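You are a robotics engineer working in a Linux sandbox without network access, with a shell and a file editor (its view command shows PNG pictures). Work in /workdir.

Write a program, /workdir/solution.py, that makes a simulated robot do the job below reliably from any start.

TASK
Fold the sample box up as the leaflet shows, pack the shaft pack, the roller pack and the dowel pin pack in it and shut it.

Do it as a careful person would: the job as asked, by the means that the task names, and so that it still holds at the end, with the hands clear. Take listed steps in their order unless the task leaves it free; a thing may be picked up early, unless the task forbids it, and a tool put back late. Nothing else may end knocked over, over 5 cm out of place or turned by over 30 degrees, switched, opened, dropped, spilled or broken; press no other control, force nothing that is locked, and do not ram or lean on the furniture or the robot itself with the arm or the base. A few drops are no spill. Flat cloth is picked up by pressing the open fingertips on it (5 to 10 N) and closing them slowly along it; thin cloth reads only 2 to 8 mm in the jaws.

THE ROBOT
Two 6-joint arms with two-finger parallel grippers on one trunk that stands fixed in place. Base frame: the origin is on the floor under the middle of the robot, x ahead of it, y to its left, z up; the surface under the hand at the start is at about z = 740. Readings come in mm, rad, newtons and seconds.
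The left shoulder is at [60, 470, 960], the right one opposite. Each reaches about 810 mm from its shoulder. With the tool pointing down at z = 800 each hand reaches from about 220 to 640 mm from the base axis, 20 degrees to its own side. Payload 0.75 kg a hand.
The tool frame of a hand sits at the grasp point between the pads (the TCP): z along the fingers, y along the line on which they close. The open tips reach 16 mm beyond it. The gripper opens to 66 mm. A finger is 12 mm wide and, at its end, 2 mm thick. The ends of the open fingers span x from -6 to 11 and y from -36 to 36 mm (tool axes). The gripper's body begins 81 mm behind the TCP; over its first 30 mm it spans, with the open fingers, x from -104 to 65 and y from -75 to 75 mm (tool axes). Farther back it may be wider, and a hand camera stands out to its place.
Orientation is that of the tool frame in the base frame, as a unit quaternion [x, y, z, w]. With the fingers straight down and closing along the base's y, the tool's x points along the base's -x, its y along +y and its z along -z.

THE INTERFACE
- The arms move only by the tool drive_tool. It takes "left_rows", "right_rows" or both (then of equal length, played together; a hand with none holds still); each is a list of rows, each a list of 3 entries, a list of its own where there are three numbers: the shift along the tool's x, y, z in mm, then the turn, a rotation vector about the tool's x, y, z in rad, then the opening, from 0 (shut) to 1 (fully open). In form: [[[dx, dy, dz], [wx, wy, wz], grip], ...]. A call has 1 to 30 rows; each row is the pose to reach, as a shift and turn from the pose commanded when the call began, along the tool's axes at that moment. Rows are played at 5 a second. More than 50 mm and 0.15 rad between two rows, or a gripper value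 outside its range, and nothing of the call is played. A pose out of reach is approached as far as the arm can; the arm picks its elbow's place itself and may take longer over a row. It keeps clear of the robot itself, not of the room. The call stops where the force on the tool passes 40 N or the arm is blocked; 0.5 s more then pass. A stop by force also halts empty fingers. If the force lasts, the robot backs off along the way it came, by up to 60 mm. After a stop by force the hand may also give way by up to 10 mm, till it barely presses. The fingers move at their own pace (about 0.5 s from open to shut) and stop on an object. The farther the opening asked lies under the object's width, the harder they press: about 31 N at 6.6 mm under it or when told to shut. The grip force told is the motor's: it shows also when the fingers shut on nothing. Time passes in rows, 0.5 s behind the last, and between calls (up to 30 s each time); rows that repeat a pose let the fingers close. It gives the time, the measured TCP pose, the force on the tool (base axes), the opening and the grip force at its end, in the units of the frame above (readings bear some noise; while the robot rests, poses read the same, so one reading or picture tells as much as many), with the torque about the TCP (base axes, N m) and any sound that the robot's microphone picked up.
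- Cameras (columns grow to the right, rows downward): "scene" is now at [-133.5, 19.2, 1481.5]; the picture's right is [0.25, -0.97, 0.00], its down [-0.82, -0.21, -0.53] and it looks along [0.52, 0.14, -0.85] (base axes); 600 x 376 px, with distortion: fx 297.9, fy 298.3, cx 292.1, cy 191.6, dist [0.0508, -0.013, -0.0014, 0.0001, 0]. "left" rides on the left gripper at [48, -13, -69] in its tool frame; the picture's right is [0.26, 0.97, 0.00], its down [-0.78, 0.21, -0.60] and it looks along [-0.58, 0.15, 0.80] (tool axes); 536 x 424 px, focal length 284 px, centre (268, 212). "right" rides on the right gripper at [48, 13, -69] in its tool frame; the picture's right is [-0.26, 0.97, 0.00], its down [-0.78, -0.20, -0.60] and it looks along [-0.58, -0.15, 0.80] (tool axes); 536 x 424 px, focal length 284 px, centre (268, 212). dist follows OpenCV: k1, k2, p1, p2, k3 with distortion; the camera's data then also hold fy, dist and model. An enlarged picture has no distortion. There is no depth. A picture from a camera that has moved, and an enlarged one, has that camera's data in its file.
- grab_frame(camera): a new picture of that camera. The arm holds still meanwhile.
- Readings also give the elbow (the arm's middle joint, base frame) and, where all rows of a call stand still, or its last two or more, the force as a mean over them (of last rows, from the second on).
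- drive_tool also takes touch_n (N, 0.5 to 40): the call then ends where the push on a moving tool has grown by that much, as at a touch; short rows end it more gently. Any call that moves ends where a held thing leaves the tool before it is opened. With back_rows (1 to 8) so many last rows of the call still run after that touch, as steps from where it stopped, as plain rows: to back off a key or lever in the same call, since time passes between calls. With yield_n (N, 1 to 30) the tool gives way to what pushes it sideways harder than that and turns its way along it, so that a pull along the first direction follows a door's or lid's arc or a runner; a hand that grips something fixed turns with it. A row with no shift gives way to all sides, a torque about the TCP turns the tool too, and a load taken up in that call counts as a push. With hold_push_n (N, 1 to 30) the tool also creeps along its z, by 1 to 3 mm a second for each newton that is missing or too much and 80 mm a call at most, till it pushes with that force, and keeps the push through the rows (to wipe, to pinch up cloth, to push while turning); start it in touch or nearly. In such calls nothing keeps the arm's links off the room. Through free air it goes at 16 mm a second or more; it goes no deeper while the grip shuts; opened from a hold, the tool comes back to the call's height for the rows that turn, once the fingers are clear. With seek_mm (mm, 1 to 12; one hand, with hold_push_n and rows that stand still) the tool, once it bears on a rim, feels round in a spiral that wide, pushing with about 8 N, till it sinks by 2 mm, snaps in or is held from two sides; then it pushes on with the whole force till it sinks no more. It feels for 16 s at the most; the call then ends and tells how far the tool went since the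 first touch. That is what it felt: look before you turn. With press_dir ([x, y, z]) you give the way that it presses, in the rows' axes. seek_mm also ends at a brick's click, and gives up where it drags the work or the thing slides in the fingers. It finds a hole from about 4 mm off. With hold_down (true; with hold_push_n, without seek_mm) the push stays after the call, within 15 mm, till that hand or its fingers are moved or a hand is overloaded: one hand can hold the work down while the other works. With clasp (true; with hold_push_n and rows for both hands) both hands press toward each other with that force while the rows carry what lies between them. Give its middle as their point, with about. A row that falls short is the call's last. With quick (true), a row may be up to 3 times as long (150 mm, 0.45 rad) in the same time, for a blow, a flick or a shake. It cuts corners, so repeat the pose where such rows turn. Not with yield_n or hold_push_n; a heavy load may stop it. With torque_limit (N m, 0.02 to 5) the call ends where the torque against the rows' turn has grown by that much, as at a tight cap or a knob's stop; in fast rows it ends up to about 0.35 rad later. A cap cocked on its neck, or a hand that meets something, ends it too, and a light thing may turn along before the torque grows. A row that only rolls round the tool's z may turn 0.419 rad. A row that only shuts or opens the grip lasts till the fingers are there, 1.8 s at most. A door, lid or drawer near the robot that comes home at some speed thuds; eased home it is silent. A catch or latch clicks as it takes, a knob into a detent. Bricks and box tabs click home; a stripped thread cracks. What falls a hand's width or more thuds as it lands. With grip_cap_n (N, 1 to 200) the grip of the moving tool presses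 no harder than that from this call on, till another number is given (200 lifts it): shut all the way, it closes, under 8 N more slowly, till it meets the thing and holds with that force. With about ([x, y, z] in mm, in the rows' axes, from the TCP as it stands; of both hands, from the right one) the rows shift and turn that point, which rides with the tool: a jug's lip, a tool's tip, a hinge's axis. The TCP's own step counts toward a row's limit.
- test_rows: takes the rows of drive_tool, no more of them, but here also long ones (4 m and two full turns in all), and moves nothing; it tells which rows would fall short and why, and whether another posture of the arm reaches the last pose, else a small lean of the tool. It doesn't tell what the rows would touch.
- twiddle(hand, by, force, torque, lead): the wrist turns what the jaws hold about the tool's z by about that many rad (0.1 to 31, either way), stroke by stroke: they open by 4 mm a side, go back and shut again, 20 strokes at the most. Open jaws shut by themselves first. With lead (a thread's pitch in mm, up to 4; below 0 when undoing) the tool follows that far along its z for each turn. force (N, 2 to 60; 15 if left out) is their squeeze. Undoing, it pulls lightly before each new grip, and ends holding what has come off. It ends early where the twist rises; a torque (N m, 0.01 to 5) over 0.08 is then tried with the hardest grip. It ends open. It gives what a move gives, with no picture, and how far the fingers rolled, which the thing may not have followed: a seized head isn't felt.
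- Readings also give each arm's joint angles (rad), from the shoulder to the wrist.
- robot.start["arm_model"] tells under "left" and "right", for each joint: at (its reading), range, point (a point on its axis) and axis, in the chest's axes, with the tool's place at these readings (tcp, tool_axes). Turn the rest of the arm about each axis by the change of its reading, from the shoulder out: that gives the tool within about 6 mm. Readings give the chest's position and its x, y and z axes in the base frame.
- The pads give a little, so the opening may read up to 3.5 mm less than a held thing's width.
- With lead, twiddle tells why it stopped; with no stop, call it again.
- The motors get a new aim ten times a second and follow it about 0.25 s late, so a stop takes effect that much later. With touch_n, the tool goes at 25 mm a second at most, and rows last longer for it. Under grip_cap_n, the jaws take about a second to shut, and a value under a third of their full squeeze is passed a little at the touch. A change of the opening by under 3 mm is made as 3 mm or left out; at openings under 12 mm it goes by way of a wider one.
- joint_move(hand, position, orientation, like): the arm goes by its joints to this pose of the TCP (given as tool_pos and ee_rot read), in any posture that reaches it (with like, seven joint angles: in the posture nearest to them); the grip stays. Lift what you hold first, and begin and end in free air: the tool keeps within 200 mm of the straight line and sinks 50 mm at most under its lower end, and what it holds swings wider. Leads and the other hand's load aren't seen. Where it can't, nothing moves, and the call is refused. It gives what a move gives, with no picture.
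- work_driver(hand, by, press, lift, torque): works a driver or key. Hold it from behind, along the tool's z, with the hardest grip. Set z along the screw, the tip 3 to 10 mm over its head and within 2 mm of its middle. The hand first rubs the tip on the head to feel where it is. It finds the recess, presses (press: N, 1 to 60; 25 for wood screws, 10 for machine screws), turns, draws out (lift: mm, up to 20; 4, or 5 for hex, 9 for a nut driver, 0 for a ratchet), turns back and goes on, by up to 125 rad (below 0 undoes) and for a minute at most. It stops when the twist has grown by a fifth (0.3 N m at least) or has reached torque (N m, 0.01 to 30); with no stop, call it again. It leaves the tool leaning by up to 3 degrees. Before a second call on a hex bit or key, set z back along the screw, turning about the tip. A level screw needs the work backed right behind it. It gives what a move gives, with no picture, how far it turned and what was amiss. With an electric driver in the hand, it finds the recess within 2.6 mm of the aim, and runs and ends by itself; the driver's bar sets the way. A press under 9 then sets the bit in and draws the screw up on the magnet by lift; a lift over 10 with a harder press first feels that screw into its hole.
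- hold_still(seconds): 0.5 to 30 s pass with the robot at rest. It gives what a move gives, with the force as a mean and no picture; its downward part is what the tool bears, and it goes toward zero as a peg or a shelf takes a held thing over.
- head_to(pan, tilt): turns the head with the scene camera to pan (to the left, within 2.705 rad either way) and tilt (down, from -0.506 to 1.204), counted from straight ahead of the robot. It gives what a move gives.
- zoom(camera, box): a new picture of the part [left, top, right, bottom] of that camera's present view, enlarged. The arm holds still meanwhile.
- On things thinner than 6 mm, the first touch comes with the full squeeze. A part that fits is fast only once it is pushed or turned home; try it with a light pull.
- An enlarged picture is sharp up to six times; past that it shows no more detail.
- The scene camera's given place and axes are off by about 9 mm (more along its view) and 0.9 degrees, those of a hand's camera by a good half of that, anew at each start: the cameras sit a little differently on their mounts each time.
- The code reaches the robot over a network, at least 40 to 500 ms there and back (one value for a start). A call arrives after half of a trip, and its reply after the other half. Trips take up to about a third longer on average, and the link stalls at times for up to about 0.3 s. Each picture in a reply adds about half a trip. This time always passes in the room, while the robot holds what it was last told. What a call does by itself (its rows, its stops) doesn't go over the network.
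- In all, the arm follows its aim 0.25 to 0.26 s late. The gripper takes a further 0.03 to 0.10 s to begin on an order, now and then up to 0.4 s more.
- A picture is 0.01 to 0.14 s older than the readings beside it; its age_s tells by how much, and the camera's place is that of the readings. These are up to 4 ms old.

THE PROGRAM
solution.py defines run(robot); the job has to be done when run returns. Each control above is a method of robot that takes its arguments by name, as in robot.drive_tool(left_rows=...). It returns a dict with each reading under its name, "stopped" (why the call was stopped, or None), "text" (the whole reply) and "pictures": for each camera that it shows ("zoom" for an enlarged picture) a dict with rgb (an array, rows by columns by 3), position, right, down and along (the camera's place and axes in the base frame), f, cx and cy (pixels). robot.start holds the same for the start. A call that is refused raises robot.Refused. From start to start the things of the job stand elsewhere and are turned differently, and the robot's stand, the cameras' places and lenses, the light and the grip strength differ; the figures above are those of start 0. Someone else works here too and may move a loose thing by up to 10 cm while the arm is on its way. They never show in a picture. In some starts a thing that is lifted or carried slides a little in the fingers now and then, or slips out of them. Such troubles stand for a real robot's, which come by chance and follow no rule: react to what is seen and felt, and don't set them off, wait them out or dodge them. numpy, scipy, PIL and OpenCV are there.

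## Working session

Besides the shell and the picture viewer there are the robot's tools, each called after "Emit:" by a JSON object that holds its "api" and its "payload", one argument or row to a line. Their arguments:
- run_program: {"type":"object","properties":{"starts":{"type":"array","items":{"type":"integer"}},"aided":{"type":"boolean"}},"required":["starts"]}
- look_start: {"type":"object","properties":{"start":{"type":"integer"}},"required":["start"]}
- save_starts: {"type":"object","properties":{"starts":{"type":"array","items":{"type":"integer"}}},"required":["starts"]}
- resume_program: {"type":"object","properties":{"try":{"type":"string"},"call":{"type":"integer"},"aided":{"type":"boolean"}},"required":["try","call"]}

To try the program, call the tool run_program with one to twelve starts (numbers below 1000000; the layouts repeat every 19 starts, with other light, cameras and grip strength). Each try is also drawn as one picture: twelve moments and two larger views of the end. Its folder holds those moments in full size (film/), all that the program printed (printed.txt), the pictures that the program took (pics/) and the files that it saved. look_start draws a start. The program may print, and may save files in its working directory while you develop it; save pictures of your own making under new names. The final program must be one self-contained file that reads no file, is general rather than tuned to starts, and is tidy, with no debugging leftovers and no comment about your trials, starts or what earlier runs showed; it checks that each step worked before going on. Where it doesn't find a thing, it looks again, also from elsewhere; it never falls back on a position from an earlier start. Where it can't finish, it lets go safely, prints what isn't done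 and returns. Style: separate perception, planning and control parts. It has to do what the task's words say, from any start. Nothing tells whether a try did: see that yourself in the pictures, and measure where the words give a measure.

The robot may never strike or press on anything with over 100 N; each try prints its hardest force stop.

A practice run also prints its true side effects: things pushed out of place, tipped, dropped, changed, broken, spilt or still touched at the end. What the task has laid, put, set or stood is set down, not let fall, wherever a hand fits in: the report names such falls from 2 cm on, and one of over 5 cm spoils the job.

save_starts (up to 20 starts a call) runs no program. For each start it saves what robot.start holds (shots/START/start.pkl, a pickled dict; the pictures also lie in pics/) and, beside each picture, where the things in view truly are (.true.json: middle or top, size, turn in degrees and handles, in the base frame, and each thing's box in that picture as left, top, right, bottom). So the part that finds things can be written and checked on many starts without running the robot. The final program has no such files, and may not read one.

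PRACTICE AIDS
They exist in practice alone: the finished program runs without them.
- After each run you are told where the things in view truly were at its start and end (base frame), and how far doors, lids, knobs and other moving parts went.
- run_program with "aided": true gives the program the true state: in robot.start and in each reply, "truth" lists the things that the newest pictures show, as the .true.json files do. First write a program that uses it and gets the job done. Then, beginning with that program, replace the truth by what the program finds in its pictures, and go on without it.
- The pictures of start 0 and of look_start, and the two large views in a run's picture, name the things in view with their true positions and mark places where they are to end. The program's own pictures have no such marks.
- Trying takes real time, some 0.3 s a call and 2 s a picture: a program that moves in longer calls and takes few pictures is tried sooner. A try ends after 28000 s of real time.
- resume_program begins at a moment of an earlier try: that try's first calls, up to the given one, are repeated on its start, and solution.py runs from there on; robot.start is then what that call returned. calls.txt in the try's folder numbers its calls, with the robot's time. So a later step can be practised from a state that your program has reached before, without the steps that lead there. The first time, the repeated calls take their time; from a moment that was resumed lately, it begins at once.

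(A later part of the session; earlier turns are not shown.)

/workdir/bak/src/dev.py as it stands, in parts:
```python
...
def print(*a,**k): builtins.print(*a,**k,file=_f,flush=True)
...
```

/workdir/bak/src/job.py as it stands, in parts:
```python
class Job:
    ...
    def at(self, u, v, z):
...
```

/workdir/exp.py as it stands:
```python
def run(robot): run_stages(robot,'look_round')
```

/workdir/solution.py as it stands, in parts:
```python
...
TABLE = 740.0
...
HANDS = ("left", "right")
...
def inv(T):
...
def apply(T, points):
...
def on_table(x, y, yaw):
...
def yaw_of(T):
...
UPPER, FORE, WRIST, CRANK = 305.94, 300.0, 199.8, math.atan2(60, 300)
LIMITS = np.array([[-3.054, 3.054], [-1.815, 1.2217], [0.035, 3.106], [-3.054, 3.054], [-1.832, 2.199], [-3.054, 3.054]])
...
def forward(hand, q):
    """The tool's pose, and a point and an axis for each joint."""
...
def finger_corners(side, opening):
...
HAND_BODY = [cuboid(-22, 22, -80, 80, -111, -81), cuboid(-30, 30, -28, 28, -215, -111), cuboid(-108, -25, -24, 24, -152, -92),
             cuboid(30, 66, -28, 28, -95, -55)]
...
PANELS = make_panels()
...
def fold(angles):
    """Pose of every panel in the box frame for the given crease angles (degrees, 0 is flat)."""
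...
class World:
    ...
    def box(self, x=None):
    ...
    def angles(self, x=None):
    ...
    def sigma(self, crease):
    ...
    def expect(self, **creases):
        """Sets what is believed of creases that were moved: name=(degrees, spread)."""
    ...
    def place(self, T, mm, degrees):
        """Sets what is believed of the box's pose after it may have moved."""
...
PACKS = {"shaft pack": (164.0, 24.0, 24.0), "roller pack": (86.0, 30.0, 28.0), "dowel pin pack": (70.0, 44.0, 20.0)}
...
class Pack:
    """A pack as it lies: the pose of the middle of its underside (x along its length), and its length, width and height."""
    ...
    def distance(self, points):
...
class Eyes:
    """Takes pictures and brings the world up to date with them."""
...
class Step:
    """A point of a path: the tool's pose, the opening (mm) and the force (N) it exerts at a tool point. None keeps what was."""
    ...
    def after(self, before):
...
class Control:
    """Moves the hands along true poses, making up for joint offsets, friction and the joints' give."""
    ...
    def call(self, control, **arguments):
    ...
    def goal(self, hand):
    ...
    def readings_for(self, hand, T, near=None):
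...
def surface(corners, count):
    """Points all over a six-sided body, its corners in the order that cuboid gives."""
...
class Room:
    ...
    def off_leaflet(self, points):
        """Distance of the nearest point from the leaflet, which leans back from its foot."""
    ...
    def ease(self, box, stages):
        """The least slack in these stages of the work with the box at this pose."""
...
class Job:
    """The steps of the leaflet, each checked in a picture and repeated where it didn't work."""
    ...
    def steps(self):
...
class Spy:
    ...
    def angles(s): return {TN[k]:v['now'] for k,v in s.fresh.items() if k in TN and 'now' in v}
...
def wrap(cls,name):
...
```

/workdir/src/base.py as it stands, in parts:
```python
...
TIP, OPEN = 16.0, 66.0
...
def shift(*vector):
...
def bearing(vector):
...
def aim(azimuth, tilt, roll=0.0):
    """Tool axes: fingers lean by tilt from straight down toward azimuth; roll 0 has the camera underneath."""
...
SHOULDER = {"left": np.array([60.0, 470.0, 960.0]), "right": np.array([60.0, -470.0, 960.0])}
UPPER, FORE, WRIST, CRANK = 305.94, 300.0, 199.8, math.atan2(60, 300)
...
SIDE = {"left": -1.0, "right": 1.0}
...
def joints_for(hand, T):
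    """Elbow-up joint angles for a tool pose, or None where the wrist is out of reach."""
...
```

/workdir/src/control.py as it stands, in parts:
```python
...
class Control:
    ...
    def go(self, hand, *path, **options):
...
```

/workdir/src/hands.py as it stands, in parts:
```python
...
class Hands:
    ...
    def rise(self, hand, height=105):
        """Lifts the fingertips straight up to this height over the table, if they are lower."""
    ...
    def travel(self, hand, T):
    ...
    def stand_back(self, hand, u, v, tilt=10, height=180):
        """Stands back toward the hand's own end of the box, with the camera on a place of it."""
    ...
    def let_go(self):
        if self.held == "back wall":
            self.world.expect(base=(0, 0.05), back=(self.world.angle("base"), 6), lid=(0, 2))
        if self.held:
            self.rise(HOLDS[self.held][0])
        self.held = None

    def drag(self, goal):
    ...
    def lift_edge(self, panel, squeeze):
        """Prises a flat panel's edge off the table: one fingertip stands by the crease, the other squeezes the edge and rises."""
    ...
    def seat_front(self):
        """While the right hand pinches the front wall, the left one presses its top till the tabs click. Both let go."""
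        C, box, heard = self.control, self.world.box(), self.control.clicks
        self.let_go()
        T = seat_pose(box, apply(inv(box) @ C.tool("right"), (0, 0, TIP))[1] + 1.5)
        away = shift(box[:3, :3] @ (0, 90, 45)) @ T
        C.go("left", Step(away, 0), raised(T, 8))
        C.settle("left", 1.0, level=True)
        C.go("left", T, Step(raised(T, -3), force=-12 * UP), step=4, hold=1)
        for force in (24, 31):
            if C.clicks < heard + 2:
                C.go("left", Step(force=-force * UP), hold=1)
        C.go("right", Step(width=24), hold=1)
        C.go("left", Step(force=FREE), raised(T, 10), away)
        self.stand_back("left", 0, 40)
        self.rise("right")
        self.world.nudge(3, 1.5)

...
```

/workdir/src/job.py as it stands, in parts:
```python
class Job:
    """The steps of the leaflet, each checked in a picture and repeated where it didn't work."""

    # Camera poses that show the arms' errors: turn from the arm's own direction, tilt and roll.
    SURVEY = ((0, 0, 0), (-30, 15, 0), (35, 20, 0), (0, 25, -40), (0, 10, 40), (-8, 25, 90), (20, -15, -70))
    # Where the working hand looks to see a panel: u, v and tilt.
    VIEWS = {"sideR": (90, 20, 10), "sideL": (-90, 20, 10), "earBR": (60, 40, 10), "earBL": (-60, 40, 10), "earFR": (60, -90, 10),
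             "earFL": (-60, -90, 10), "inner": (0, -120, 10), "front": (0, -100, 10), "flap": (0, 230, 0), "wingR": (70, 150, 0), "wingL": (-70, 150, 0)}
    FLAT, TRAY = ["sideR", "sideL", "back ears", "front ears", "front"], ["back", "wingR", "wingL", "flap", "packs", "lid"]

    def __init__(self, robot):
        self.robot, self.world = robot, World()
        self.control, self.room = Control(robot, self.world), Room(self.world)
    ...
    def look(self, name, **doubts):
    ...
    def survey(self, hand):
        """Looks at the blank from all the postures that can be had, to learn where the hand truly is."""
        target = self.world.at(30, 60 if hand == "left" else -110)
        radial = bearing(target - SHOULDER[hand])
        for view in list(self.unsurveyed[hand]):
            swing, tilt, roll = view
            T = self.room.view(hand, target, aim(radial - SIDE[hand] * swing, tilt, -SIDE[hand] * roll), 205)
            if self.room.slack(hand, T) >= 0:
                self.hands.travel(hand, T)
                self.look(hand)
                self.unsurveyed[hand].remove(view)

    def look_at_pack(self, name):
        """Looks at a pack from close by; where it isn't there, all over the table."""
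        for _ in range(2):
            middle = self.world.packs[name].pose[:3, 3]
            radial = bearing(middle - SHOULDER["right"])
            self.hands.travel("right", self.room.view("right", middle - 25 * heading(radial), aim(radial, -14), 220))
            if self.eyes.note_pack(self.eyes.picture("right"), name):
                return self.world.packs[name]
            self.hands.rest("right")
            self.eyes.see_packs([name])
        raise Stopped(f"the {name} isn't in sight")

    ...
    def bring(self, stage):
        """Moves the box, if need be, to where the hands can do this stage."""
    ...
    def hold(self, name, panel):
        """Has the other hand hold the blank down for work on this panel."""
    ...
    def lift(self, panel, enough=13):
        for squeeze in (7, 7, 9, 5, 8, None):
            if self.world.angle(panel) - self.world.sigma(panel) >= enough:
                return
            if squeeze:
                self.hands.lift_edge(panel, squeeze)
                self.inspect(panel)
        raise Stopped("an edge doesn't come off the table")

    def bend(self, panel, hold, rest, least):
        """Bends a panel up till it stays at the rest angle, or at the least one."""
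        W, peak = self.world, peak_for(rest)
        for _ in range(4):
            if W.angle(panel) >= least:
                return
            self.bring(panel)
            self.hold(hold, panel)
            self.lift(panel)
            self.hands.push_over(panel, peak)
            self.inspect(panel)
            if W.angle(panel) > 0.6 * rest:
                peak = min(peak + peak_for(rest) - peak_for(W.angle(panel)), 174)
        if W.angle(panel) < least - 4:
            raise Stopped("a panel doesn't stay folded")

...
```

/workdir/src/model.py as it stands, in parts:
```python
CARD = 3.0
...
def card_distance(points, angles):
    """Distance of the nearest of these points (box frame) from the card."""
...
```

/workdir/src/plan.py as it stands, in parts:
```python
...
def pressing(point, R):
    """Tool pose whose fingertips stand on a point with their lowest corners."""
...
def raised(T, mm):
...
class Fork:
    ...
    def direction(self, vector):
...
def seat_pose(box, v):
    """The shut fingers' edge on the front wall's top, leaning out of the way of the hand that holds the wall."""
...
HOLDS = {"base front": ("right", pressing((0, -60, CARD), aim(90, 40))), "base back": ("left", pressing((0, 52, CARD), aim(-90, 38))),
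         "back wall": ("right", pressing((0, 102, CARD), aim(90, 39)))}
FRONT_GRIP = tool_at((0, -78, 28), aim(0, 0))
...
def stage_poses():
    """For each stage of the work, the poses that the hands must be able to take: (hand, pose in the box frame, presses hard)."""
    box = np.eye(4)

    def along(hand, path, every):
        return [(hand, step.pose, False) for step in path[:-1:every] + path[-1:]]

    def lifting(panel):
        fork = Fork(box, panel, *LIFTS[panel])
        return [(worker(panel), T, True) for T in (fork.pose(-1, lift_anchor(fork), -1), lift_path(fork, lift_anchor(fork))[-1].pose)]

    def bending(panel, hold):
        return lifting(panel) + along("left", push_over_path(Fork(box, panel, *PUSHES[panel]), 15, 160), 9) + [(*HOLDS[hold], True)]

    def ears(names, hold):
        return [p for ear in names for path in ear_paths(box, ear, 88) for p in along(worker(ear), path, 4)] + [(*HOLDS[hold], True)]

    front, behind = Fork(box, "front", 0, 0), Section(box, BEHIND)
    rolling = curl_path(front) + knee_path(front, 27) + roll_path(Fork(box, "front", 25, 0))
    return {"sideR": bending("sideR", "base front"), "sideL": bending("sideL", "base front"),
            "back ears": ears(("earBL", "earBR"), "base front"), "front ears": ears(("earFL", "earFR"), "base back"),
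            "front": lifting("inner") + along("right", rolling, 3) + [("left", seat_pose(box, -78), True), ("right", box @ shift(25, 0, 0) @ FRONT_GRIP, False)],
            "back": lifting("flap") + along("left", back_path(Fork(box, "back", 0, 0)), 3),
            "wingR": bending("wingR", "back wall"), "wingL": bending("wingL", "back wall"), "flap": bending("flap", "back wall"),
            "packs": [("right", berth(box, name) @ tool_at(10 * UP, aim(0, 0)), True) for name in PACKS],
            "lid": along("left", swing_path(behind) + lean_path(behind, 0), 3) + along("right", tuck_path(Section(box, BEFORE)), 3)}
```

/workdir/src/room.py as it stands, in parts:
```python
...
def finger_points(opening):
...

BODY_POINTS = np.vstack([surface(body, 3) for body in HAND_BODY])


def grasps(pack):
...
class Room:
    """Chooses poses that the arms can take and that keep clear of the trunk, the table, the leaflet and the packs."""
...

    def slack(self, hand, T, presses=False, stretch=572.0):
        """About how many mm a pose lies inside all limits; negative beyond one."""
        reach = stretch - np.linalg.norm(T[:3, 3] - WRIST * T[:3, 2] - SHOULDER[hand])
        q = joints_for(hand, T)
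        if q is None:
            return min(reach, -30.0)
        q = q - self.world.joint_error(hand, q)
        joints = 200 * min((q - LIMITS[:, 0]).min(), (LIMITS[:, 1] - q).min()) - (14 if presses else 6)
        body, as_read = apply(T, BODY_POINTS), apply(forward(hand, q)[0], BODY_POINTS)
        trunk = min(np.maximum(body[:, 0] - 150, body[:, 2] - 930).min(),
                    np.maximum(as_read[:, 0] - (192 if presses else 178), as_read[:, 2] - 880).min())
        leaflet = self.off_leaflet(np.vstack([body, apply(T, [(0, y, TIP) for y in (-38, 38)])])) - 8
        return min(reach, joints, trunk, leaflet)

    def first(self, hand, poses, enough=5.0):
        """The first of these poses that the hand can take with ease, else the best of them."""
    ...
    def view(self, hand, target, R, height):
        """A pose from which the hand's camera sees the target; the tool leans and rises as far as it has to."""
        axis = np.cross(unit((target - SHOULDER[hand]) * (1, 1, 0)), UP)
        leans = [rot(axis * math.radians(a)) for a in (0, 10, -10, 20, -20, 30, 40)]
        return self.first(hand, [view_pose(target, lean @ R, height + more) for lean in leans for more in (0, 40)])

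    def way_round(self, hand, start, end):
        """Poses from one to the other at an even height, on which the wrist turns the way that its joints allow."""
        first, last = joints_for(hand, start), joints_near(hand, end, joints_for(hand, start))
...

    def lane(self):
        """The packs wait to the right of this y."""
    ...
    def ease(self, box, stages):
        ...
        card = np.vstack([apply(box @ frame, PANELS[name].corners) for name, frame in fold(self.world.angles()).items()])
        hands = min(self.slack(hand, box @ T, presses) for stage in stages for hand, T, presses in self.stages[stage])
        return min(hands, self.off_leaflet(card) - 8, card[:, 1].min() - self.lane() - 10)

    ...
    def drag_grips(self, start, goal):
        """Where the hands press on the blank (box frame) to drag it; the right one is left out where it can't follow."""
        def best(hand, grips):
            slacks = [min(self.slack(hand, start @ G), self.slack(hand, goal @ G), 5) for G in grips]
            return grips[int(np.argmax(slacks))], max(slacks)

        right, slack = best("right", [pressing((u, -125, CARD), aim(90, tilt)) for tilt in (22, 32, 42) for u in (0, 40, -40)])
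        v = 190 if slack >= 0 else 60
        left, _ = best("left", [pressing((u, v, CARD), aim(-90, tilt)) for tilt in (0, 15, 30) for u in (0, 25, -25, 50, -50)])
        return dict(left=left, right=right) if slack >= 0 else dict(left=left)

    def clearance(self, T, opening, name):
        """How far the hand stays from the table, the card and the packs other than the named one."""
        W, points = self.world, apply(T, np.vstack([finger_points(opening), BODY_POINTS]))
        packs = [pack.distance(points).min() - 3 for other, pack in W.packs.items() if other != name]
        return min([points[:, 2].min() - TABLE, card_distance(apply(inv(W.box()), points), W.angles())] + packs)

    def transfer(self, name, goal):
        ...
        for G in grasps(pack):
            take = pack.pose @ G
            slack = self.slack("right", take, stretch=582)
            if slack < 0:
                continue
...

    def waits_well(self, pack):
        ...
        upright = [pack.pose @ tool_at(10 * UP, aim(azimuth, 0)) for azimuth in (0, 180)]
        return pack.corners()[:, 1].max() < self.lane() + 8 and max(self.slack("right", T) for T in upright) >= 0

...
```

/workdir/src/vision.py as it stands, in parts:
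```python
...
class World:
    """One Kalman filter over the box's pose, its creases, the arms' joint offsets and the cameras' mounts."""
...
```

```bash
cd /workdir && cat > dry.py <<'E'
"""dry run of solution.py: ideal arms, reports joint margins and clearances per call. usage: dry.py start [v]"""
import sys,os,pickle,json,glob,time
import numpy as np
from scipy.spatial import cKDTree
S=int(sys.argv[1]); V=len(sys.argv)>2
os.makedirs(f'/tmp/dry{S}',exist_ok=True); src=open('/workdir/solution.py').read(); os.chdir(f'/tmp/dry{S}')
G={};exec(compile(src,'solution.py','exec'),G);globals().update({k:v for k,v in G.items() if k not in('print','__name__')})
start=pickle.load(open(f'/workdir/shots/{S}/start.pkl','rb'))
TR={t['name']:t for t in json.load(open(f'/workdir/shots/{S}/pics/000_scene.true.json'))['things']}
ROOMS={0:(652,400,724,-4,-348),1:(672,454,624,44,-340),2:(604,512,568,100,-440),3:(652,392,536,-4,-432),4:(616,488,596,80,-288),5:(485,493,536,76,-384),6:(670,350,744,-56,-464),7:(746,270,764,-144,-492),8:(748,568,648,164,-316),9:(604,464,696,60,-372),10:(592,432,572,8,-552),11:(655,396,680,-20,-400),12:(700,400,700,-20,-448),13:(528,532,572,115,-372),14:(700,400,700,-20,-452),15:(700,400,700,-20,-436),16:(656,556,552,156,-356),17:(615,350,720,-56,-432),18:(524,436,648,42,-308)}
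BODY=np.vstack([surface(b,8) for b in HAND_BODY])
def fingers(w): return np.vstack([surface(finger_corners(s,w)[4*k:4*k+8][[4,0,6,2,5,1,7,3]][[0,1,4,5,2,3,6,7]],6) for s in(1,-1) for k in range(3)])
_F={}
def fing(w):
    w=round(w)
    if w not in _F: _F[w]=fingers(w)
    return _F[w]
def links(h,q):
    p=forward(h,q)[1];t=np.linspace(0,1,15)[:,None]
    return np.vstack([p[1]+(p[2]-p[1])*t,p[2]+(p[3]-p[2])*t])
def card_dist(W,pts):
    out={};fr=fold(W.angles())
    for n,p in PANELS.items():
        q=apply(inv(W.box()@fr[n]),pts);a=(q[:,:2]@p.normals.T-p.offsets).max(1);b=np.abs(q[:,2]-1.5)-1.5
        out[n]=np.where((a<0)&(b<0),np.maximum(a,b),np.hypot(np.maximum(a,0),np.maximum(b,0))).min()
    return out
def where():
    f=sys._getframe(2)
    while f.f_code.co_name in('go','settle','g','play','jump','travel','rise','check','approach'): f=f.f_back
    return f'{f.f_code.co_name}:{f.f_lineno}'
SEEN=set();CUR=[None]
def check(C,states,tag,extra={}):
    rep=dict(extra);W=C.world
    def low(k,v,lim):
        if v<lim: rep[k]=min(rep.get(k,1e9),round(v))
    for st in states:
        P={}
        for h in HANDS:
            a=C.arms[h];q,w=st.get(h,(a.q,a.width));T=forward(h,q)[0];P[h]=(apply(T,BODY),apply(T,fing(w)),links(h,q))
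            if h in st:
                both=np.vstack(P[h][:2])
                low('margin',100*min((q-LIMITS[:,0]).min(),(LIMITS[:,1]-q).min(),q[2]-CRANK-0.15),2);low('pitch',np.degrees(abs(q[4])),8)
                low('table',P[h][0][:,2].min()-TABLE,10);low('trunk',np.maximum(both[:,0]-142,both[:,2]-920).min(),5);low('leaf',J.room.off_leaflet(both),8)
                if W.x[0]>0 and both[:,2].min()<TABLE+260:
                    for n,d in card_dist(W,P[h][0]).items(): low('body-'+n,d,6)
                    if 'jump' in tag:
                        for n,d in card_dist(W,P[h][1]).items(): low('fing-'+n,d,12)
                for n,p in W.packs.items():
                    if n!=CUR[0] or 'jump' in tag: low(n,p.distance(both).min(),3)
        A,B=[np.vstack(P[h][:2]) for h in HANDS]
        if np.linalg.norm(A.mean(0)-B.mean(0))<520: low('hands',cKDTree(A).query(B)[0].min(),15);low('arms',min(cKDTree(P['left'][2]).query(B)[0].min(),cKDTree(P['right'][2]).query(A)[0].min())-45,5)
    if rep: print('  !',where(),tag,rep)
def body_gap(T):
    p=apply(T,BODY); p=p[p[:,2]<880]
    return p[:,0].min()-178 if len(p) else 99
class R:
    Refused=KeyError
    def __init__(s): s.start=start
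    def __getattr__(s,n): return lambda **k: dict(start,stopped=None,pictures={})
CLK=[0]
def setarm(C,h,q,w):
    a=C.arms[h];a.q=q.copy();a.read=forward(h,q)[0];a.width=w
def play(C,paths,step=30.0,spin=0.11,hold=0,trimmed=False,**o):
    rows=C.rows(paths,step,spin,hold,trimmed);n=len(next(iter(rows.values())));CLK[0]+=n*0.2+0.9
    def width(r): return max(r['step'].width,C.world.packs[CUR[0]].size[1]) if CUR[0] else r['step'].width
    check(C,[{h:(rows[h][i]['wanted'],width(rows[h][i])) for h in rows} for i in sorted({*range(0,n,2),n-1})],'go '+'+'.join(rows))
    for h in rows:
        m=min(min((q-LIMITS[:,0]).min(),(LIMITS[:,1]-q).min()) for q in [r['driven'] for r in rows[h]])
        b=min(body_gap(r['command']) for r in rows[h])
        if m<0.015 or b<3: print('  !',where(),'DRIVEN',h,round(m*100),'body',round(b))
    for h in rows: vars(C.arms[h]).update(rows[h][-1]);setarm(C,h,rows[h][-1]['wanted'],width(rows[h][-1]))
def jump(C,h,T):
    a=C.arms[h];q=C.readings_for(h,T);CLK[0]+=3
    check(C,[{h:(a.q+(q-a.q)*t,a.width)} for t in np.linspace(0,1,9)],'jump '+h,{'swing':round(np.degrees(abs(q-a.q).max()))} if abs(q-a.q).max()>2.8 else {})
    a.command,a.wanted,a.driven=forward(h,q)[0],q,q;a.step=Step(T,force=np.zeros(3)).after(a.step);setarm(C,h,q,a.width)
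Control.play,Control.jump=play,jump
Control.take=(lambda old: lambda s,r: old(s,r) if not hasattr(s,'reply') else None)(Control.take)
def find_box(E,spread=0):
    if E.world.x[0]==0: b=TR['sample box'];E.world.place(on_table(*b['centre'][:2],b['yaw']),1,1)
    return True
def see_box(E,name,**d):
    W=E.world;CLK[0]+=0.6;W.expect(**{k:(19 if v==10 and k!='front' else v,1) for k,v in W.angles().items() if W.sigma(k)>1});return True
def see_room(E): r=ROOMS[S];E.world.leaflet=np.array(r[:4],float).reshape(2,2);E.world.table_end=r[4]
def see_packs(E,names):
    for n in names: E.world.packs[n]=Pack(on_table(*TR[n]['centre'][:2],TR[n]['yaw']),PACKS[n])
    return []
Eyes.find_box,Eyes.see_box,Eyes.see_room,Eyes.see_packs=find_box,see_box,see_room,see_packs
Eyes.picture=Eyes.box_picture=lambda *a,**k:None;Eyes.note_pack=lambda E,c,n,*a,**k:E.world.packs[n]
def pz(T): return np.round([*T[:2,3],yaw_of(T)]).astype(int).tolist()
@wrap(Hands,'seat_front')
def g(old,H): old(H);H.control.clicks=2
@wrap(Job,'move_pack')
def g(old,J,name,goal,*a):
    CUR[0]=name;p=pz(J.world.packs[name].pose);old(J,name,goal,*a);CUR[0]=None
    if V or goal[2,3]==TABLE: print('  move',name[:3],p,'->',pz(goal),LAST[0])
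LAST=[None]
@wrap(Room,'transfer')
def g(old,R,name,goal):
    r=old(R,name,goal);T=inv(R.world.packs[name].pose)@r[0];LAST[0]=(np.round(np.degrees(np.arcsin([T[0,2],T[2,1],T[0,1]]))).astype(int).tolist(),int(r[2]));return r
@wrap(Room,'stand')
def g(old,R,stages):
    t=time.time();T,st=old(R,stages);print('  stand',pz(T),st,round(R.ease(T,st)),f'{time.time()-t:.0f}s');return T,st
@wrap(Room,'drag_grips')
def g(old,R,a,b):
    r=old(R,a,b)
    if V or len(r)==1: print('  drag',pz(a),pz(b),list(r))
    return r
J=Job(R());print('start',S)
for n,f in J.steps().items():
    f()
    if V: print('==',n,round(CLK[0]))
    if f.__name__=='look_round' and any(J.unsurveyed.values()): print('  unsurveyed',{h:len(v) for h,v in J.unsurveyed.items()})
print('  sim s',round(CLK[0]))
E
time python3 dry.py 10 v
```

```text
start 10
  ! survey:1790 jump left {'swing': 166, 'trunk': -13}
  ! survey:1790 jump left {'trunk': -9}
  ! survey:1790 jump left {'swing': 166, 'trunk': -9}
  ! survey:1790 jump left {'swing': 235}
  ! survey:1790 jump right {'trunk': -19}
  ! survey:1790 jump right {'trunk': -8}
  ! survey:1790 jump right {'trunk': -8}
  ! survey:1790 jump right {'swing': 222}
== find the things 62
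  ! take_pack:1682 DRIVEN right 80 body 1
  ! take_pack:1683 DRIVEN right 80 body 1
  ! take_pack:1688 DRIVEN right 80 body 2
  move dow [258, -245, -124] -> [280, -264, 0] ([0, 0, 0], 66)
  move rol [481, -209, 160] -> [475, -257, 0] ([0, 0, 0], 66)
  move sha [576, -216, 97] -> [556, -324, 90] ([0, 0, 0], 66)
== put the packs aside 140
  ! lift_edge:1566 go left {'hands': 2}
  ! lift_edge:1568 go left {'hands': 2}
  ! stand_back:1488 jump left {'hands': 4}
  stand [404, 2, 0] ['sideL', 'back ears', 'front ears', 'front'] 9 1s
  drag [347, 102, -10] [410, -10, 2] ['left', 'right']
  ! lift_edge:1566 go left {'hands': 2}
  ! lift_edge:1568 go left {'hands': 2}
  ! stand_back:1488 jump left {'hands': 3}
== raise the sides 258
== fold the ears in 377
== lock the front wall 475
== raise the back wall 526
== fold the wings and the flap 644
  stand [378, -63, 0] ['packs', 'lid'] 19 0s
  move sha [556, -324, 90] -> [378, -17, 0] ([0, 0, 0], 66)
  move rol [475, -257, 0] -> [343, -77, 90] ([0, 0, 0], 66)
  move dow [280, -264, 0] -> [408, -77, 90] ([0, 0, 0], 66)
== pack the box 762
  ! swing_lid:1709 go left {'body-lid': 5, 'body-flap': 0, 'body-wingR': 2}
  ! swing_lid:1710 go left {'body-wingR': 4, 'body-lid': 0}
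  ! tuck_flap:1721 go right {'body-flap': 0, 'body-lid': 2}
  ! tuck_flap:1722 go right {'body-lid': 2, 'body-flap': -1}
  ! tuck_flap:1723 go right {'body-flap': -1}
  ! tuck_flap:1726 go right {'body-flap': -1}
  ! tuck_flap:1727 go right {'body-flap': -1}
== shut the lid 808
  sim s 808
real	0m14.051s
user	0m14.002s
sys	0m0.106s
```

```bash
cd /workdir && python3 - <<'E'
s=open('src/job.py').read()
a=s.index('        target = self.world.at(30, 60');b=s.index('    def look_at_pack')
s=s[:a]+'''        for view in list(self.unsurveyed[hand]):
            T = self.room.survey_view(hand, *view)
            if self.room.slack(hand, T) >= 0:
                self.hands.travel(hand, T)
                self.look(hand)
                self.unsurveyed[hand].remove(view)

'''+s[b:]
s=s.replace("SURVEY = ((0, 0, 0), (-30, 15, 0), (35, 20, 0), (0, 25, -40), (0, 10, 40), (-8, 25, 90), (20, -15, -70))","SURVEY = ((0, 0, 0), (-35, 15, 0), (0, 25, -40), (20, -15, -70), (40, 20, 0), (0, 10, 40), (-8, 22, 85))")
s=s.replace('''            self.bring(panel)
            self.hold(hold, panel)
            self.lift(panel)
            self.hands.push_over''','''            self.bring(panel)
            if hold == "back wall":
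                self.hold(hold, panel)
            self.lift(panel)
            self.hold(hold, panel)
            self.hands.push_over''')
s=s.replace('''            if squeeze:
                self.hands.lift_edge(panel, squeeze)''','''            if squeeze:
                if self.hands.held == "base front":
                    self.hands.let_go()
                self.hands.lift_edge(panel, squeeze)''')
open('src/job.py','w').write(s)
s=open('src/room.py').read()
s=s.replace('''    def way_round(''','''    def survey_view(self, hand, swing, tilt, roll):
        """A view of the blank with the arm about as far out as in the work. The swing counts from the arm's own direction."""
        poses = []
        for u, v in itertools.product((-40, 40), (-110, -30, 50, 130)):
            target = self.world.at(u, v)
            R = aim(bearing(target - SHOULDER[hand]) - SIDE[hand] * swing, tilt, -SIDE[hand] * roll)
            poses.append(self.view(hand, target, R, 205))
        return self.first(hand, sorted(poses, key=lambda T: abs(np.linalg.norm(T[:3, 3] - WRIST * T[:3, 2] - SHOULDER[hand]) - 440)))

    def way_round(''')
open('src/room.py','w').write(s)
s=open('src/plan.py').read()
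s=s.replace('''[("left", seat_pose(box, -78), True), ("right", box @ shift(25, 0, 0) @ FRONT_GRIP, False)],''','''[("left", seat_pose(box, -78), True), (*HOLDS["base back"], True)],''')
open('src/plan.py','w').write(s)
s=open('src/hands.py').read()
s=s.replace('''        if self.held:
            self.rise(HOLDS[self.held][0])
        self.held = None
''','''        if self.held:
            hand, self.held = HOLDS[self.held][0], None
            self.stand_back(hand, 0, -120 if hand == "right" else 40)
''')
s=s.replace('''        C.go("left", Step(away, 0), raised(T, 8))
''','''        self.travel("left", raised(away, 20))
        C.go("left", Step(away, 0), raised(T, 8))
''')
open('src/hands.py','w').write(s)
s=open('dry.py').read()
s=s.replace("    if rep: print('  !',where(),tag,rep)","    if where().startswith(('swing_lid','tuck_flap')): rep={k:v for k,v in rep.items() if not k.startswith('body')}\n    if rep: print('  !',where(),tag,rep)")
open('dry.py','w').write(s)
E
./mk exp.py; cat > dr <<'E'
#!/bin/bash
cd /workdir; echo "$@" | tr ' ' '\n' | OMP_NUM_THREADS=1 xargs -P2 -I{} sh -c 'python3 dry.py {} > /tmp/dry_{}.txt 2>&1'; for s in "$@"; do cat /tmp/dry_$s.txt; done
E
./dr 0 1 2 3 4 5 10 18
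```

```text
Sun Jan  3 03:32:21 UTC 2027
start 0
  ! survey:1797 jump right {'swing': 173, 'trunk': 1}
  ! survey:1797 jump right {'trunk': -1}
  ! survey:1797 jump right {'trunk': -16}
  ! survey:1797 jump right {'trunk': -13}
  move sha [328, -164, -20] -> [322, -254, 0] ([0, 0, 0], 66)
  move rol [263, -23, -133] -> [463, -257, 0] ([0, 0, 0], 66)
  move dow [365, -27, 38] -> [556, -264, 0] ([0, 0, 0], 66)
  stand [416, 132, 7] ['sideR', 'sideL', 'back ears'] 16 1s
  drag [497, 177, 21] [406, 126, 5] ['left']
  stand [416, -15, -5] ['front ears', 'front'] 15 0s
  ! wedge:1618 go right {'shaft pack': 2, 'roller pack': 1}
  ! wedge:1620 go right {'shaft pack': 2, 'roller pack': 0}
  stand [387, -69, -4] ['packs', 'lid'] 16 0s
  sim s 853
start 1
  ! survey:1797 jump right {'swing': 175, 'trunk': 1}
  ! survey:1797 jump right {'trunk': 1}
  ! survey:1797 jump right {'trunk': -13}
  unsurveyed {'left': 0, 'right': 1}
  ! take_pack:1691 DRIVEN right 66 body 1
  ! take_pack:1692 DRIVEN right 59 body 1
  ! take_pack:1693 DRIVEN right 59 body 1
  ! take_pack:1698 DRIVEN right 61 body 2
  move rol [251, -64, -20] -> [283, -257, 0] ([0, 0, 0], 66)
  move dow [434, -85, -27] -> [412, -264, 0] ([0, 0, 0], 66)
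  move sha [418, 27, -8] -> [550, -254, 0] ([24, 0, 0], 66)
  stand [412, 159, -1] ['sideR', 'sideL', 'back ears'] 16 1s
  drag [453, 269, 35] [421, 182, 7] ['left']
  drag [425, 192, 35] [415, 166, 7] ['left']
  drag [416, 169, 35] [413, 161, 7] ['left']
  drag [413, 162, 35] [413, 159, 7] ['left']
  drag [413, 160, 35] [412, 159, 7] ['left']
  drag [412, 159, 35] [412, 159, 7] ['left']
  drag [412, 159, 35] [412, 159, 7] ['left']
Traceback (most recent call last):
  File "/workdir/dry.py", line 111, in <module>
    f()
    ~^^
  File "solution.py", line 1888, in raise_sides
    self.bring("sideR")
    ~~~~~~~~~~^^^^^^^^^
  File "solution.py", line 1846, in bring
    raise Stopped("the box can't be brought within reach")
Stopped: the box can't be brought within reach
start 2
  ! survey:1797 jump left {'swing': 165, 'trunk': -8}
  ! survey:1797 jump left {'trunk': -13}
  ! survey:1797 jump left {'trunk': -16}
  ! survey:1797 jump left {'trunk': -12}
  ! survey:1797 jump right {'trunk': -8}
  ! survey:1797 jump right {'trunk': -18}
  ! survey:1797 jump right {'trunk': -25}
  ! survey:1797 jump right {'trunk': -11}
  move sha [363, -95, -4] -> [358, -254, 0] ([0, 0, 0], 66)
  move rol [493, -212, 82] -> [499, -257, 0] ([0, 0, 0], 66)
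  move dow [573, -51, -159] -> [556, -339, 0] ([-24, 0, 0], 66)
  stand [403, 1, 0] ['sideL', 'back ears', 'front ears', 'front'] 9 1s
  ! wedge:1618 go right {'shaft pack': 2}
  stand [378, -61, 0] ['packs', 'lid'] 17 0s
  sim s 836
start 3
  ! survey:1797 jump left {'trunk': -8}
  ! survey:1797 jump left {'trunk': -9}
  ! survey:1797 jump left {'trunk': -12}
  ! survey:1797 jump left {'trunk': -11}
  ! survey:1797 jump right {'trunk': -16}
  ! survey:1797 jump right {'trunk': -16}
  ! look_at_pack:1806 jump right {'trunk': -11}
  ! take_pack:1691 jump right {'trunk': -11}
  ! take_pack:1692 DRIVEN right 64 body -17
  ! take_pack:1693 DRIVEN right 64 body -17
  move dow [228, -235, -16] -> [280, -264, 0] ([-16, 0, 0], 66)
  move rol [276, -150, -6] -> [379, -257, 0] ([0, 0, 0], 66)
  move sha [461, -165, -92] -> [526, -254, 0] ([0, 0, 0], 66)
  stand [391, 170, -22] ['sideR', 'sideL', 'back ears'] 16 1s
  stand [409, -8, -1] ['front ears', 'front'] 13 0s
  ! drag:1544 go left+right {'body-sideL': -1, 'body-earFL': -1}
  ! wedge:1618 go right {'roller pack': -2}
  ! wedge:1620 go right {'roller pack': -1}
  stand [374, -58, -1] ['packs', 'lid'] 16 0s
  sim s 854
start 4
  ! survey:1797 jump left {'swing': 161}
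  ! survey:1797 jump right {'swing': 172, 'trunk': 1}
  ! survey:1797 jump right {'trunk': 0}
  ! survey:1797 jump right {'swing': 181, 'trunk': -17}
  ! survey:1797 jump right {'swing': 260}
  ! rest:1492 jump right {'swing': 195}
  unsurveyed {'left': 0, 'right': 1}
  move sha [355, -15, 52] -> [322, -240, 0] ([0, 0, 0], 66)
  move dow [575, -43, 76] -> [556, -250, 0] ([32, 0, 0], 66)
  move rol [518, 66, 57] -> [463, -243, 0] ([36, 0, -24], 66)
  stand [411, 160, -1] ['sideR', 'sideL', 'back ears'] 16 1s
  drag [418, 340, 24] [412, 184, 2] ['left']
  drag [412, 203, 24] [410, 155, -4] ['left']
  stand [409, -6, -1] ['front ears', 'front'] 12 0s
  ! wedge:1617 go right {'roller pack': 3}
  ! wedge:1618 go right {'shaft pack': -4, 'roller pack': -2}
  ! wedge:1620 go right {'shaft pack': -3, 'roller pack': -2}
  stand [373, -57, -1] ['packs', 'lid'] 16 0s
  sim s 886
start 5
  ! survey:1797 jump left {'swing': 176, 'trunk': -8}
  ! survey:1797 jump left {'trunk': -8}
  ! survey:1797 jump left {'trunk': -6}
  ! survey:1797 jump left {'trunk': -11}
  ! survey:1797 jump right {'trunk': -2}
  ! survey:1797 jump right {'trunk': -26}
  ! survey:1797 jump right {'trunk': -18}
  ! survey:1797 jump right {'swing': 236}
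  ! rest:1492 jump right {'swing': 196}
  move rol [259, -85, -133] -> [355, -257, 0] ([0, 0, 0], 66)
  move sha [411, -79, -54] -> [502, -254, 0] ([0, 0, 0], 66)
  stand [319, 211, 4] ['sideR'] 16 0s
  stand [420, 70, 20] ['sideL'] 16 0s
  stand [392, -22, 6] ['back ears'] 6 0s
  ! drag:1544 go left+right {'body-earFR': 6}
  stand [392, 10, 8] ['front'] 7 0s
  stand [384, 7, 10] ['wingR'] 16 0s
  stand [394, -73, -2] ['wingL', 'flap', 'packs', 'lid'] 16 1s
  ! stand_back:1497 jump left {'fing-flap': 1}
  ! take_pack:1691 DRIVEN right 72 body 1
  ! take_pack:1692 DRIVEN right 71 body 1
  ! take_pack:1693 DRIVEN right 71 body 1
  ! take_pack:1698 DRIVEN right 71 body 2
  sim s 934
start 10
  ! survey:1797 jump left {'trunk': -8}
  ! survey:1797 jump left {'trunk': -12}
  ! survey:1797 jump left {'trunk': -11}
  ! survey:1797 jump left {'trunk': -12}
  ! survey:1797 jump right {'trunk': -8}
  ! survey:1797 jump right {'trunk': -13}
  ! survey:1797 jump right {'trunk': -14}
  ! survey:1797 jump right {'trunk': -11}
  ! take_pack:1692 DRIVEN right 80 body 1
  ! take_pack:1693 DRIVEN right 80 body 1
  ! take_pack:1698 DRIVEN right 80 body 2
  move dow [258, -245, -124] -> [280, -264, 0] ([0, 0, 0], 66)
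  move rol [481, -209, 160] -> [475, -257, 0] ([0, 0, 0], 66)
  move sha [576, -216, 97] -> [556, -324, 90] ([0, 0, 0], 66)
  stand [404, 2, 0] ['sideL', 'back ears', 'front ears', 'front'] 9 1s
  stand [378, -63, 0] ['packs', 'lid'] 19 0s
  sim s 822
start 18
  ! survey:1797 jump left {'trunk': -35}
  ! survey:1797 jump left {'swing': 263, 'trunk': -39}
  ! survey:1797 jump left {'trunk': -8}
  ! survey:1797 jump left {'swing': 168, 'trunk': -13}
  ! survey:1797 jump right {'trunk': 1}
  ! survey:1797 jump right {'trunk': -12}
  ! survey:1797 jump right {'trunk': -28}
  ! survey:1797 jump right {'trunk': -27}
  move rol [370, -101, -104] -> [379, -257, 0] ([0, 0, 0], 66)
  move sha [296, 48, 21] -> [526, -254, 0] ([0, 0, 0], 66)
  ! put_pack:1708 go right {'roller pack': 1}
  ! put_pack:1710 go right {'roller pack': 1}
  move dow [457, 37, 105] -> [280, -264, 0] ([40, 0, 0], 66)
  stand [291, 209, 11] ['sideR'] 16 0s
  drag [320, 309, 11] [288, 197, 11] ['left']
  stand [404, 1, 1] ['sideL', 'back ears', 'front ears', 'front'] 8 1s
  ! wedge:1618 go right {'roller pack': 1}
  stand [378, -61, 1] ['packs', 'lid'] 17 0s
  sim s 856
```

```bash
cd /workdir && cat > t13.py <<'E'
from geo import *
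W=World();W.table_end=-400;W.place(on_table(347,102,-10),1,1);R=Room(W)
for st in ('sideR','sideL','back ears','front ears','front'):
    print(st,[(h[0],round(R.slack(h,on_table(400,35,0)@T,p)),round(np.linalg.norm((on_table(400,35,0)@T@shift(0,0,-WRIST))[:3,3]-SHOULDER[h]))) for h,T,p in R.stages[st] if R.slack(h,on_table(400,35,0)@T,p)<10])
for h in HANDS:
  for v in ((0, 0, 0), (-35, 15, 0), (0, 25, -40), (20, -15, -70), (40, 20, 0), (0, 10, 40), (-8, 22, 85)):
    T=R.survey_view(h,*v);print(h,v,T[:3,3],np.degrees(joints_for(h,T)),round(R.slack(h,T)))
E
python3 t13.py
```

```text
sideR [('l', -40, 612)]
sideL [('l', 6, 455)]
back ears []
front ears [('r', 4, 568)]
front [('r', -15, 587), ('l', 5, 519)]
left (0, 0, 0) [244.5  91.1 876. ] [64. 20. 99. -0. 61.  0.] 27
left (-35, 15, 0) [375.7 174.9 890.8] [ 37.4  15.9 103.8  15.5  52.7 -63.7] 117
left (0, 25, -40) [102.1 144.4 938. ] [ 90.7 -12.7 132.  -20.5  41.2  86.4] 29
left (20, -15, -70) [299.8 151.7 874.1] [49.4 24.4 93.7  7.4 75.2 95.9] 72
left (40, 20, 0) [ 87.2  75.3 936.6] [ 95.8   8.3 106.1 -22.   63.2  87.9] 36
left (0, 10, 40) [368.6 127.5 883.4] [ 47.2  20.5  97.2   2.3  52.4 -51.6] 99
left (-8, 22, 85) [377.8 101.6 882.6] [  45.2   20.3  100.3   15.1   40.6 -121.7] 83
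right (0, 0, 0) [244.6 -89.9 876. ] [64.1 20.2 98.7  0.  61.1 -0. ] 27
right (-35, 15, 0) [ 339.  -105.4  890.8] [ 47.4  20.2  97.   14.8  54.7 -61.6] 89
right (0, 25, -40) [101.9  29.5 938. ] [ 88.4  16.4  95.4 -11.4  45.   65.7] 29
right (20, -15, -70) [185.2  29.6 912.5] [74.4 30.1 75.2  4.3 68.1 98. ] 37
right (40, 20, 0) [103.5 -30.3 936.6] [ 92.9  15.6  95.7 -21.3  64.6  82.4] 36
right (0, 10, 40) [ 365.  -154.1  883.4] [ 45.2  16.9 102.9   2.4  50.4 -52.3] 96
right (-8, 22, 85) [ 377.9 -100.3  882.6] [  45.3   20.5  100.    15.    40.6 -121.5] 83
```

```bash
cd /workdir && python3 - <<'E'
s=open('src/room.py').read()
s=s.replace('''    def slack(self, hand, T, presses=False, stretch=572.0):''','''    def slack(self, hand, T, loaded=False):''')
s=s.replace("reach = stretch - np.linalg","reach = (572 if loaded else 584) - np.linalg").replace("(14 if presses else 6)","(14 if loaded else 6)")
s=s.replace('''        trunk = min(np.maximum(body[:, 0] - 150, body[:, 2] - 930).min(),
                    np.maximum(as_read[:, 0] - (192 if presses else 178), as_read[:, 2] - 880).min())''','''        trunk = min(body[:, 0].min() - 150, np.maximum(as_read[:, 0] - (192 if loaded else 182), as_read[:, 2] - 880).min())''')
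s=s.replace("for a in (0, 10, -10, 20, -20, 30, 40)]","for a in (0, 10, -10, 20, -20, 30, -30, 40)]")
s=s.replace("SHOULDER[hand]) - 440)))","SHOULDER[hand]) - 440)), 50)")
s=s.replace('''        hands = min(self.slack(hand, box @ T, presses) for stage in stages for hand, T, presses in self.stages[stage])
        return min(hands, self.off_leaflet(card) - 8, card[:, 1].min() - self.lane() - 10)''','''        poses = [(hand, box @ T, loaded) for stage in stages for hand, T, loaded in self.stages[stage]]
        points = np.vstack([card] + [apply(T, HAND_POINTS) for hand, T, _ in poses if hand == "right"])
        packs = np.maximum(points[:, 1] - self.lane() - 6, points[:, 2] - TABLE - 36).min()
        return min(packs, self.off_leaflet(card) - 8, *(self.slack(*p) for p in poses))''')
s=s.replace('''BODY_POINTS = np.vstack([surface(body, 3) for body in HAND_BODY])
''','''BODY_POINTS = np.vstack([surface(body, 3) for body in HAND_BODY])
HAND_POINTS = np.vstack([BODY_POINTS, finger_points(OPEN)])
''')
a=s.index('        def best(hand, grips):');b=s.index('    def clearance')
s=s[:a]+'''        def best(hand, grips):
            top = (-np.inf, None)
            for G in grips:
                merit = min(self.slack(hand, start @ G), self.slack(hand, goal @ G), 5)
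                if merit > top[0]:
                    points = apply(G, HAND_POINTS)
                    top = max(top, (min(merit, card_distance(points[points[:, 2] > 20], self.world.angles()) - 10), G), key=lambda t: t[0])
            return top

        slack, right = best("right", [pressing((u, -140, CARD), aim(azimuth, tilt))
                                      for tilt in (22, 32, 42) for azimuth in (90, 65, 40) for u in (0, 35, -35)])
        _, left = best("left", [pressing((u, 190 if slack >= 0 else 60, CARD), aim(-90, tilt)) for tilt in (0, 15, 30) for u in (0, 25, -25, 50, -50)])
        return dict(left=left, right=right) if slack >= 0 else dict(left=left)

'''+s[b:]
s=s.replace(', stretch=582)',')').replace('max(self.slack("right", T) for T in upright)','max(self.slack("right", T, True) for T in upright)')
open('src/room.py','w').write(s)
s=open('src/plan.py').read()
s=s.replace("(hand, pose in the box frame, presses hard)","(hand, pose in the box frame, under load)")
open('src/plan.py','w').write(s)
E
./mk exp.py; ./dr 0 1 2 3 4 5 10 18
```

```text
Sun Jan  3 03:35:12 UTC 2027
start 0
  move sha [328, -164, -20] -> [322, -254, 0] ([0, 0, 0], 66)
  move rol [263, -23, -133] -> [463, -257, 0] ([0, 0, 0], 66)
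  move dow [365, -27, 38] -> [556, -264, 0] ([0, 0, 0], 66)
  stand [416, 133, 6] ['sideR', 'sideL', 'back ears'] 16 1s
  stand [373, 41, 6] ['front ears'] 16 0s
  stand [387, 24, 6] ['front'] 0 0s
  stand [387, 24, 6] ['front'] 0 0s
  stand [387, 24, 6] ['front'] 0 0s
  stand [385, -67, -4] ['wingL', 'flap', 'packs', 'lid'] 16 1s
  ! stand_back:1504 jump left {'fing-flap': 1}
  sim s 931
start 1
  unsurveyed {'left': 0, 'right': 1}
  move rol [251, -64, -20] -> [283, -257, 0] ([-8, 0, 0], 66)
  move dow [434, -85, -27] -> [412, -264, 0] ([0, 0, 0], 66)
  move sha [418, 27, -8] -> [550, -254, 0] ([24, 0, 0], 66)
  stand [332, 139, 24] ['sideR'] 16 0s
  drag [453, 269, 35] [346, 155, 25] ['left']
  ! lift_edge:1584 go left {'hands': 6, 'arms': 0}
  ! stand_back:1504 jump left {'hands': 7}
  ! press:1516 jump right {'swing': 177}
  stand [409, 55, -7] ['sideL', 'back ears', 'front ears'] 16 1s
  stand [401, 20, -5] ['front'] -2 0s
  stand [400, 20, -4] ['front'] -2 0s
  stand [400, 20, -4] ['front'] -2 0s
  stand [378, -64, -6] ['packs', 'lid'] 17 0s
  sim s 947
start 2
  unsurveyed {'left': 0, 'right': 1}
  move sha [363, -95, -4] -> [358, -254, 0] ([0, 0, 0], 66)
  move rol [493, -212, 82] -> [499, -257, 0] ([0, 0, 0], 66)
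  move dow [573, -51, -159] -> [556, -339, 0] ([-24, 0, 0], 66)
  stand [411, 16, 2] ['sideL', 'back ears', 'front ears'] 15 1s
  stand [394, 21, 1] ['front'] -1 0s
  stand [395, 21, 1] ['front'] -1 0s
  stand [395, 21, 1] ['front'] -1 0s
  stand [331, -30, 1] ['packs', 'lid'] 16 0s
  sim s 913
start 3
  ! take_pack:1699 DRIVEN right 64 body -17
  ! take_pack:1700 DRIVEN right 64 body -17
  move dow [228, -235, -16] -> [280, -264, 0] ([-16, 0, 0], 66)
  move rol [276, -150, -6] -> [379, -257, 0] ([0, 0, 0], 66)
  move sha [461, -165, -92] -> [526, -254, 0] ([0, 0, 0], 66)
  stand [391, 170, -22] ['sideR', 'sideL', 'back ears'] 16 1s
  stand [412, 58, -8] ['front ears'] 16 0s
  ! drag:1551 go left+right {'body-earFL': 0}
  stand [401, 20, -5] ['front'] -2 0s
  stand [400, 20, -4] ['front'] -2 0s
  stand [400, 20, -4] ['front'] -2 0s
  stand [378, -62, -5] ['packs', 'lid'] 16 0s
  sim s 911
start 4
  unsurveyed {'left': 0, 'right': 2}
  move sha [355, -15, 52] -> [322, -240, 0] ([0, 0, 0], 66)
  move dow [575, -43, 76] -> [556, -250, 0] ([32, 0, 0], 66)
  move rol [518, 66, 57] -> [463, -243, 0] ([36, 0, -24], 66)
  stand [411, 160, -1] ['sideR', 'sideL', 'back ears'] 16 1s
  drag [418, 340, 24] [412, 184, 2] ['left']
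  stand [390, 51, -1] ['front ears'] 16 0s
  stand [392, 25, -1] ['front'] -4 0s
  stand [392, 25, -2] ['front'] -4 0s
  stand [392, 25, -2] ['front'] -4 0s
  ! seat_front:1671 DRIVEN left 37 body 3
  ! seat_front:1671 DRIVEN left 35 body 1
  stand [349, -42, -1] ['packs', 'lid'] 16 0s
  sim s 933
start 5
  unsurveyed {'left': 0, 'right': 1}
  move dow [251, -273, -162] -> [280, -277, 90] ([8, 0, 0], 66)
  move rol [259, -85, -133] -> [379, -257, 0] ([0, 0, 0], 66)
  move sha [411, -79, -54] -> [526, -254, 0] ([0, 0, 0], 66)
  stand [319, 211, 4] ['sideR'] 16 0s
  stand [425, 58, 21] ['sideL'] 16 0s
  stand [385, -31, 4] ['back ears'] 3 1s
  ! drag:1551 go left+right {'body-earFR': 3}
  stand [381, 23, 12] ['front'] 1 0s
  stand [402, -78, 0] ['wingL', 'flap', 'packs', 'lid'] 16 1s
  ! stand_back:1504 jump left {'fing-flap': 1}
  sim s 945
start 10
  move dow [258, -245, -124] -> [280, -264, 0] ([8, 0, 0], 66)
  move rol [481, -209, 160] -> [475, -257, 0] ([0, 0, 0], 66)
  move sha [576, -216, 97] -> [556, -324, 90] ([0, 0, 0], 66)
  stand [410, 37, -3] ['sideL', 'back ears', 'front ears'] 16 1s
  stand [400, 20, -5] ['front'] -2 0s
  stand [401, 20, -6] ['front'] -2 0s
  stand [401, 20, -6] ['front'] -2 0s
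  stand [368, -56, -4] ['packs', 'lid'] 16 0s
  sim s 895
start 18
  unsurveyed {'left': 0, 'right': 2}
  move rol [370, -101, -104] -> [379, -257, 0] ([0, 0, 0], 66)
  move sha [296, 48, 21] -> [526, -254, 0] ([0, 0, 0], 66)
  move dow [457, 37, 105] -> [280, -264, 0] ([32, 0, 0], 66)
  stand [291, 209, 11] ['sideR'] 16 0s
  ! lift_edge:1584 go left {'hands': 1}
  ! stand_back:1504 jump left {'hands': 1}
  stand [411, 19, 1] ['sideL', 'back ears', 'front ears'] 16 1s
  stand [395, 21, 0] ['front'] -1 0s
  stand [394, 21, 0] ['front'] -1 0s
  stand [394, 21, 0] ['front'] -1 0s
  stand [368, -53, 0] ['packs', 'lid'] 16 0s
  sim s 935
```

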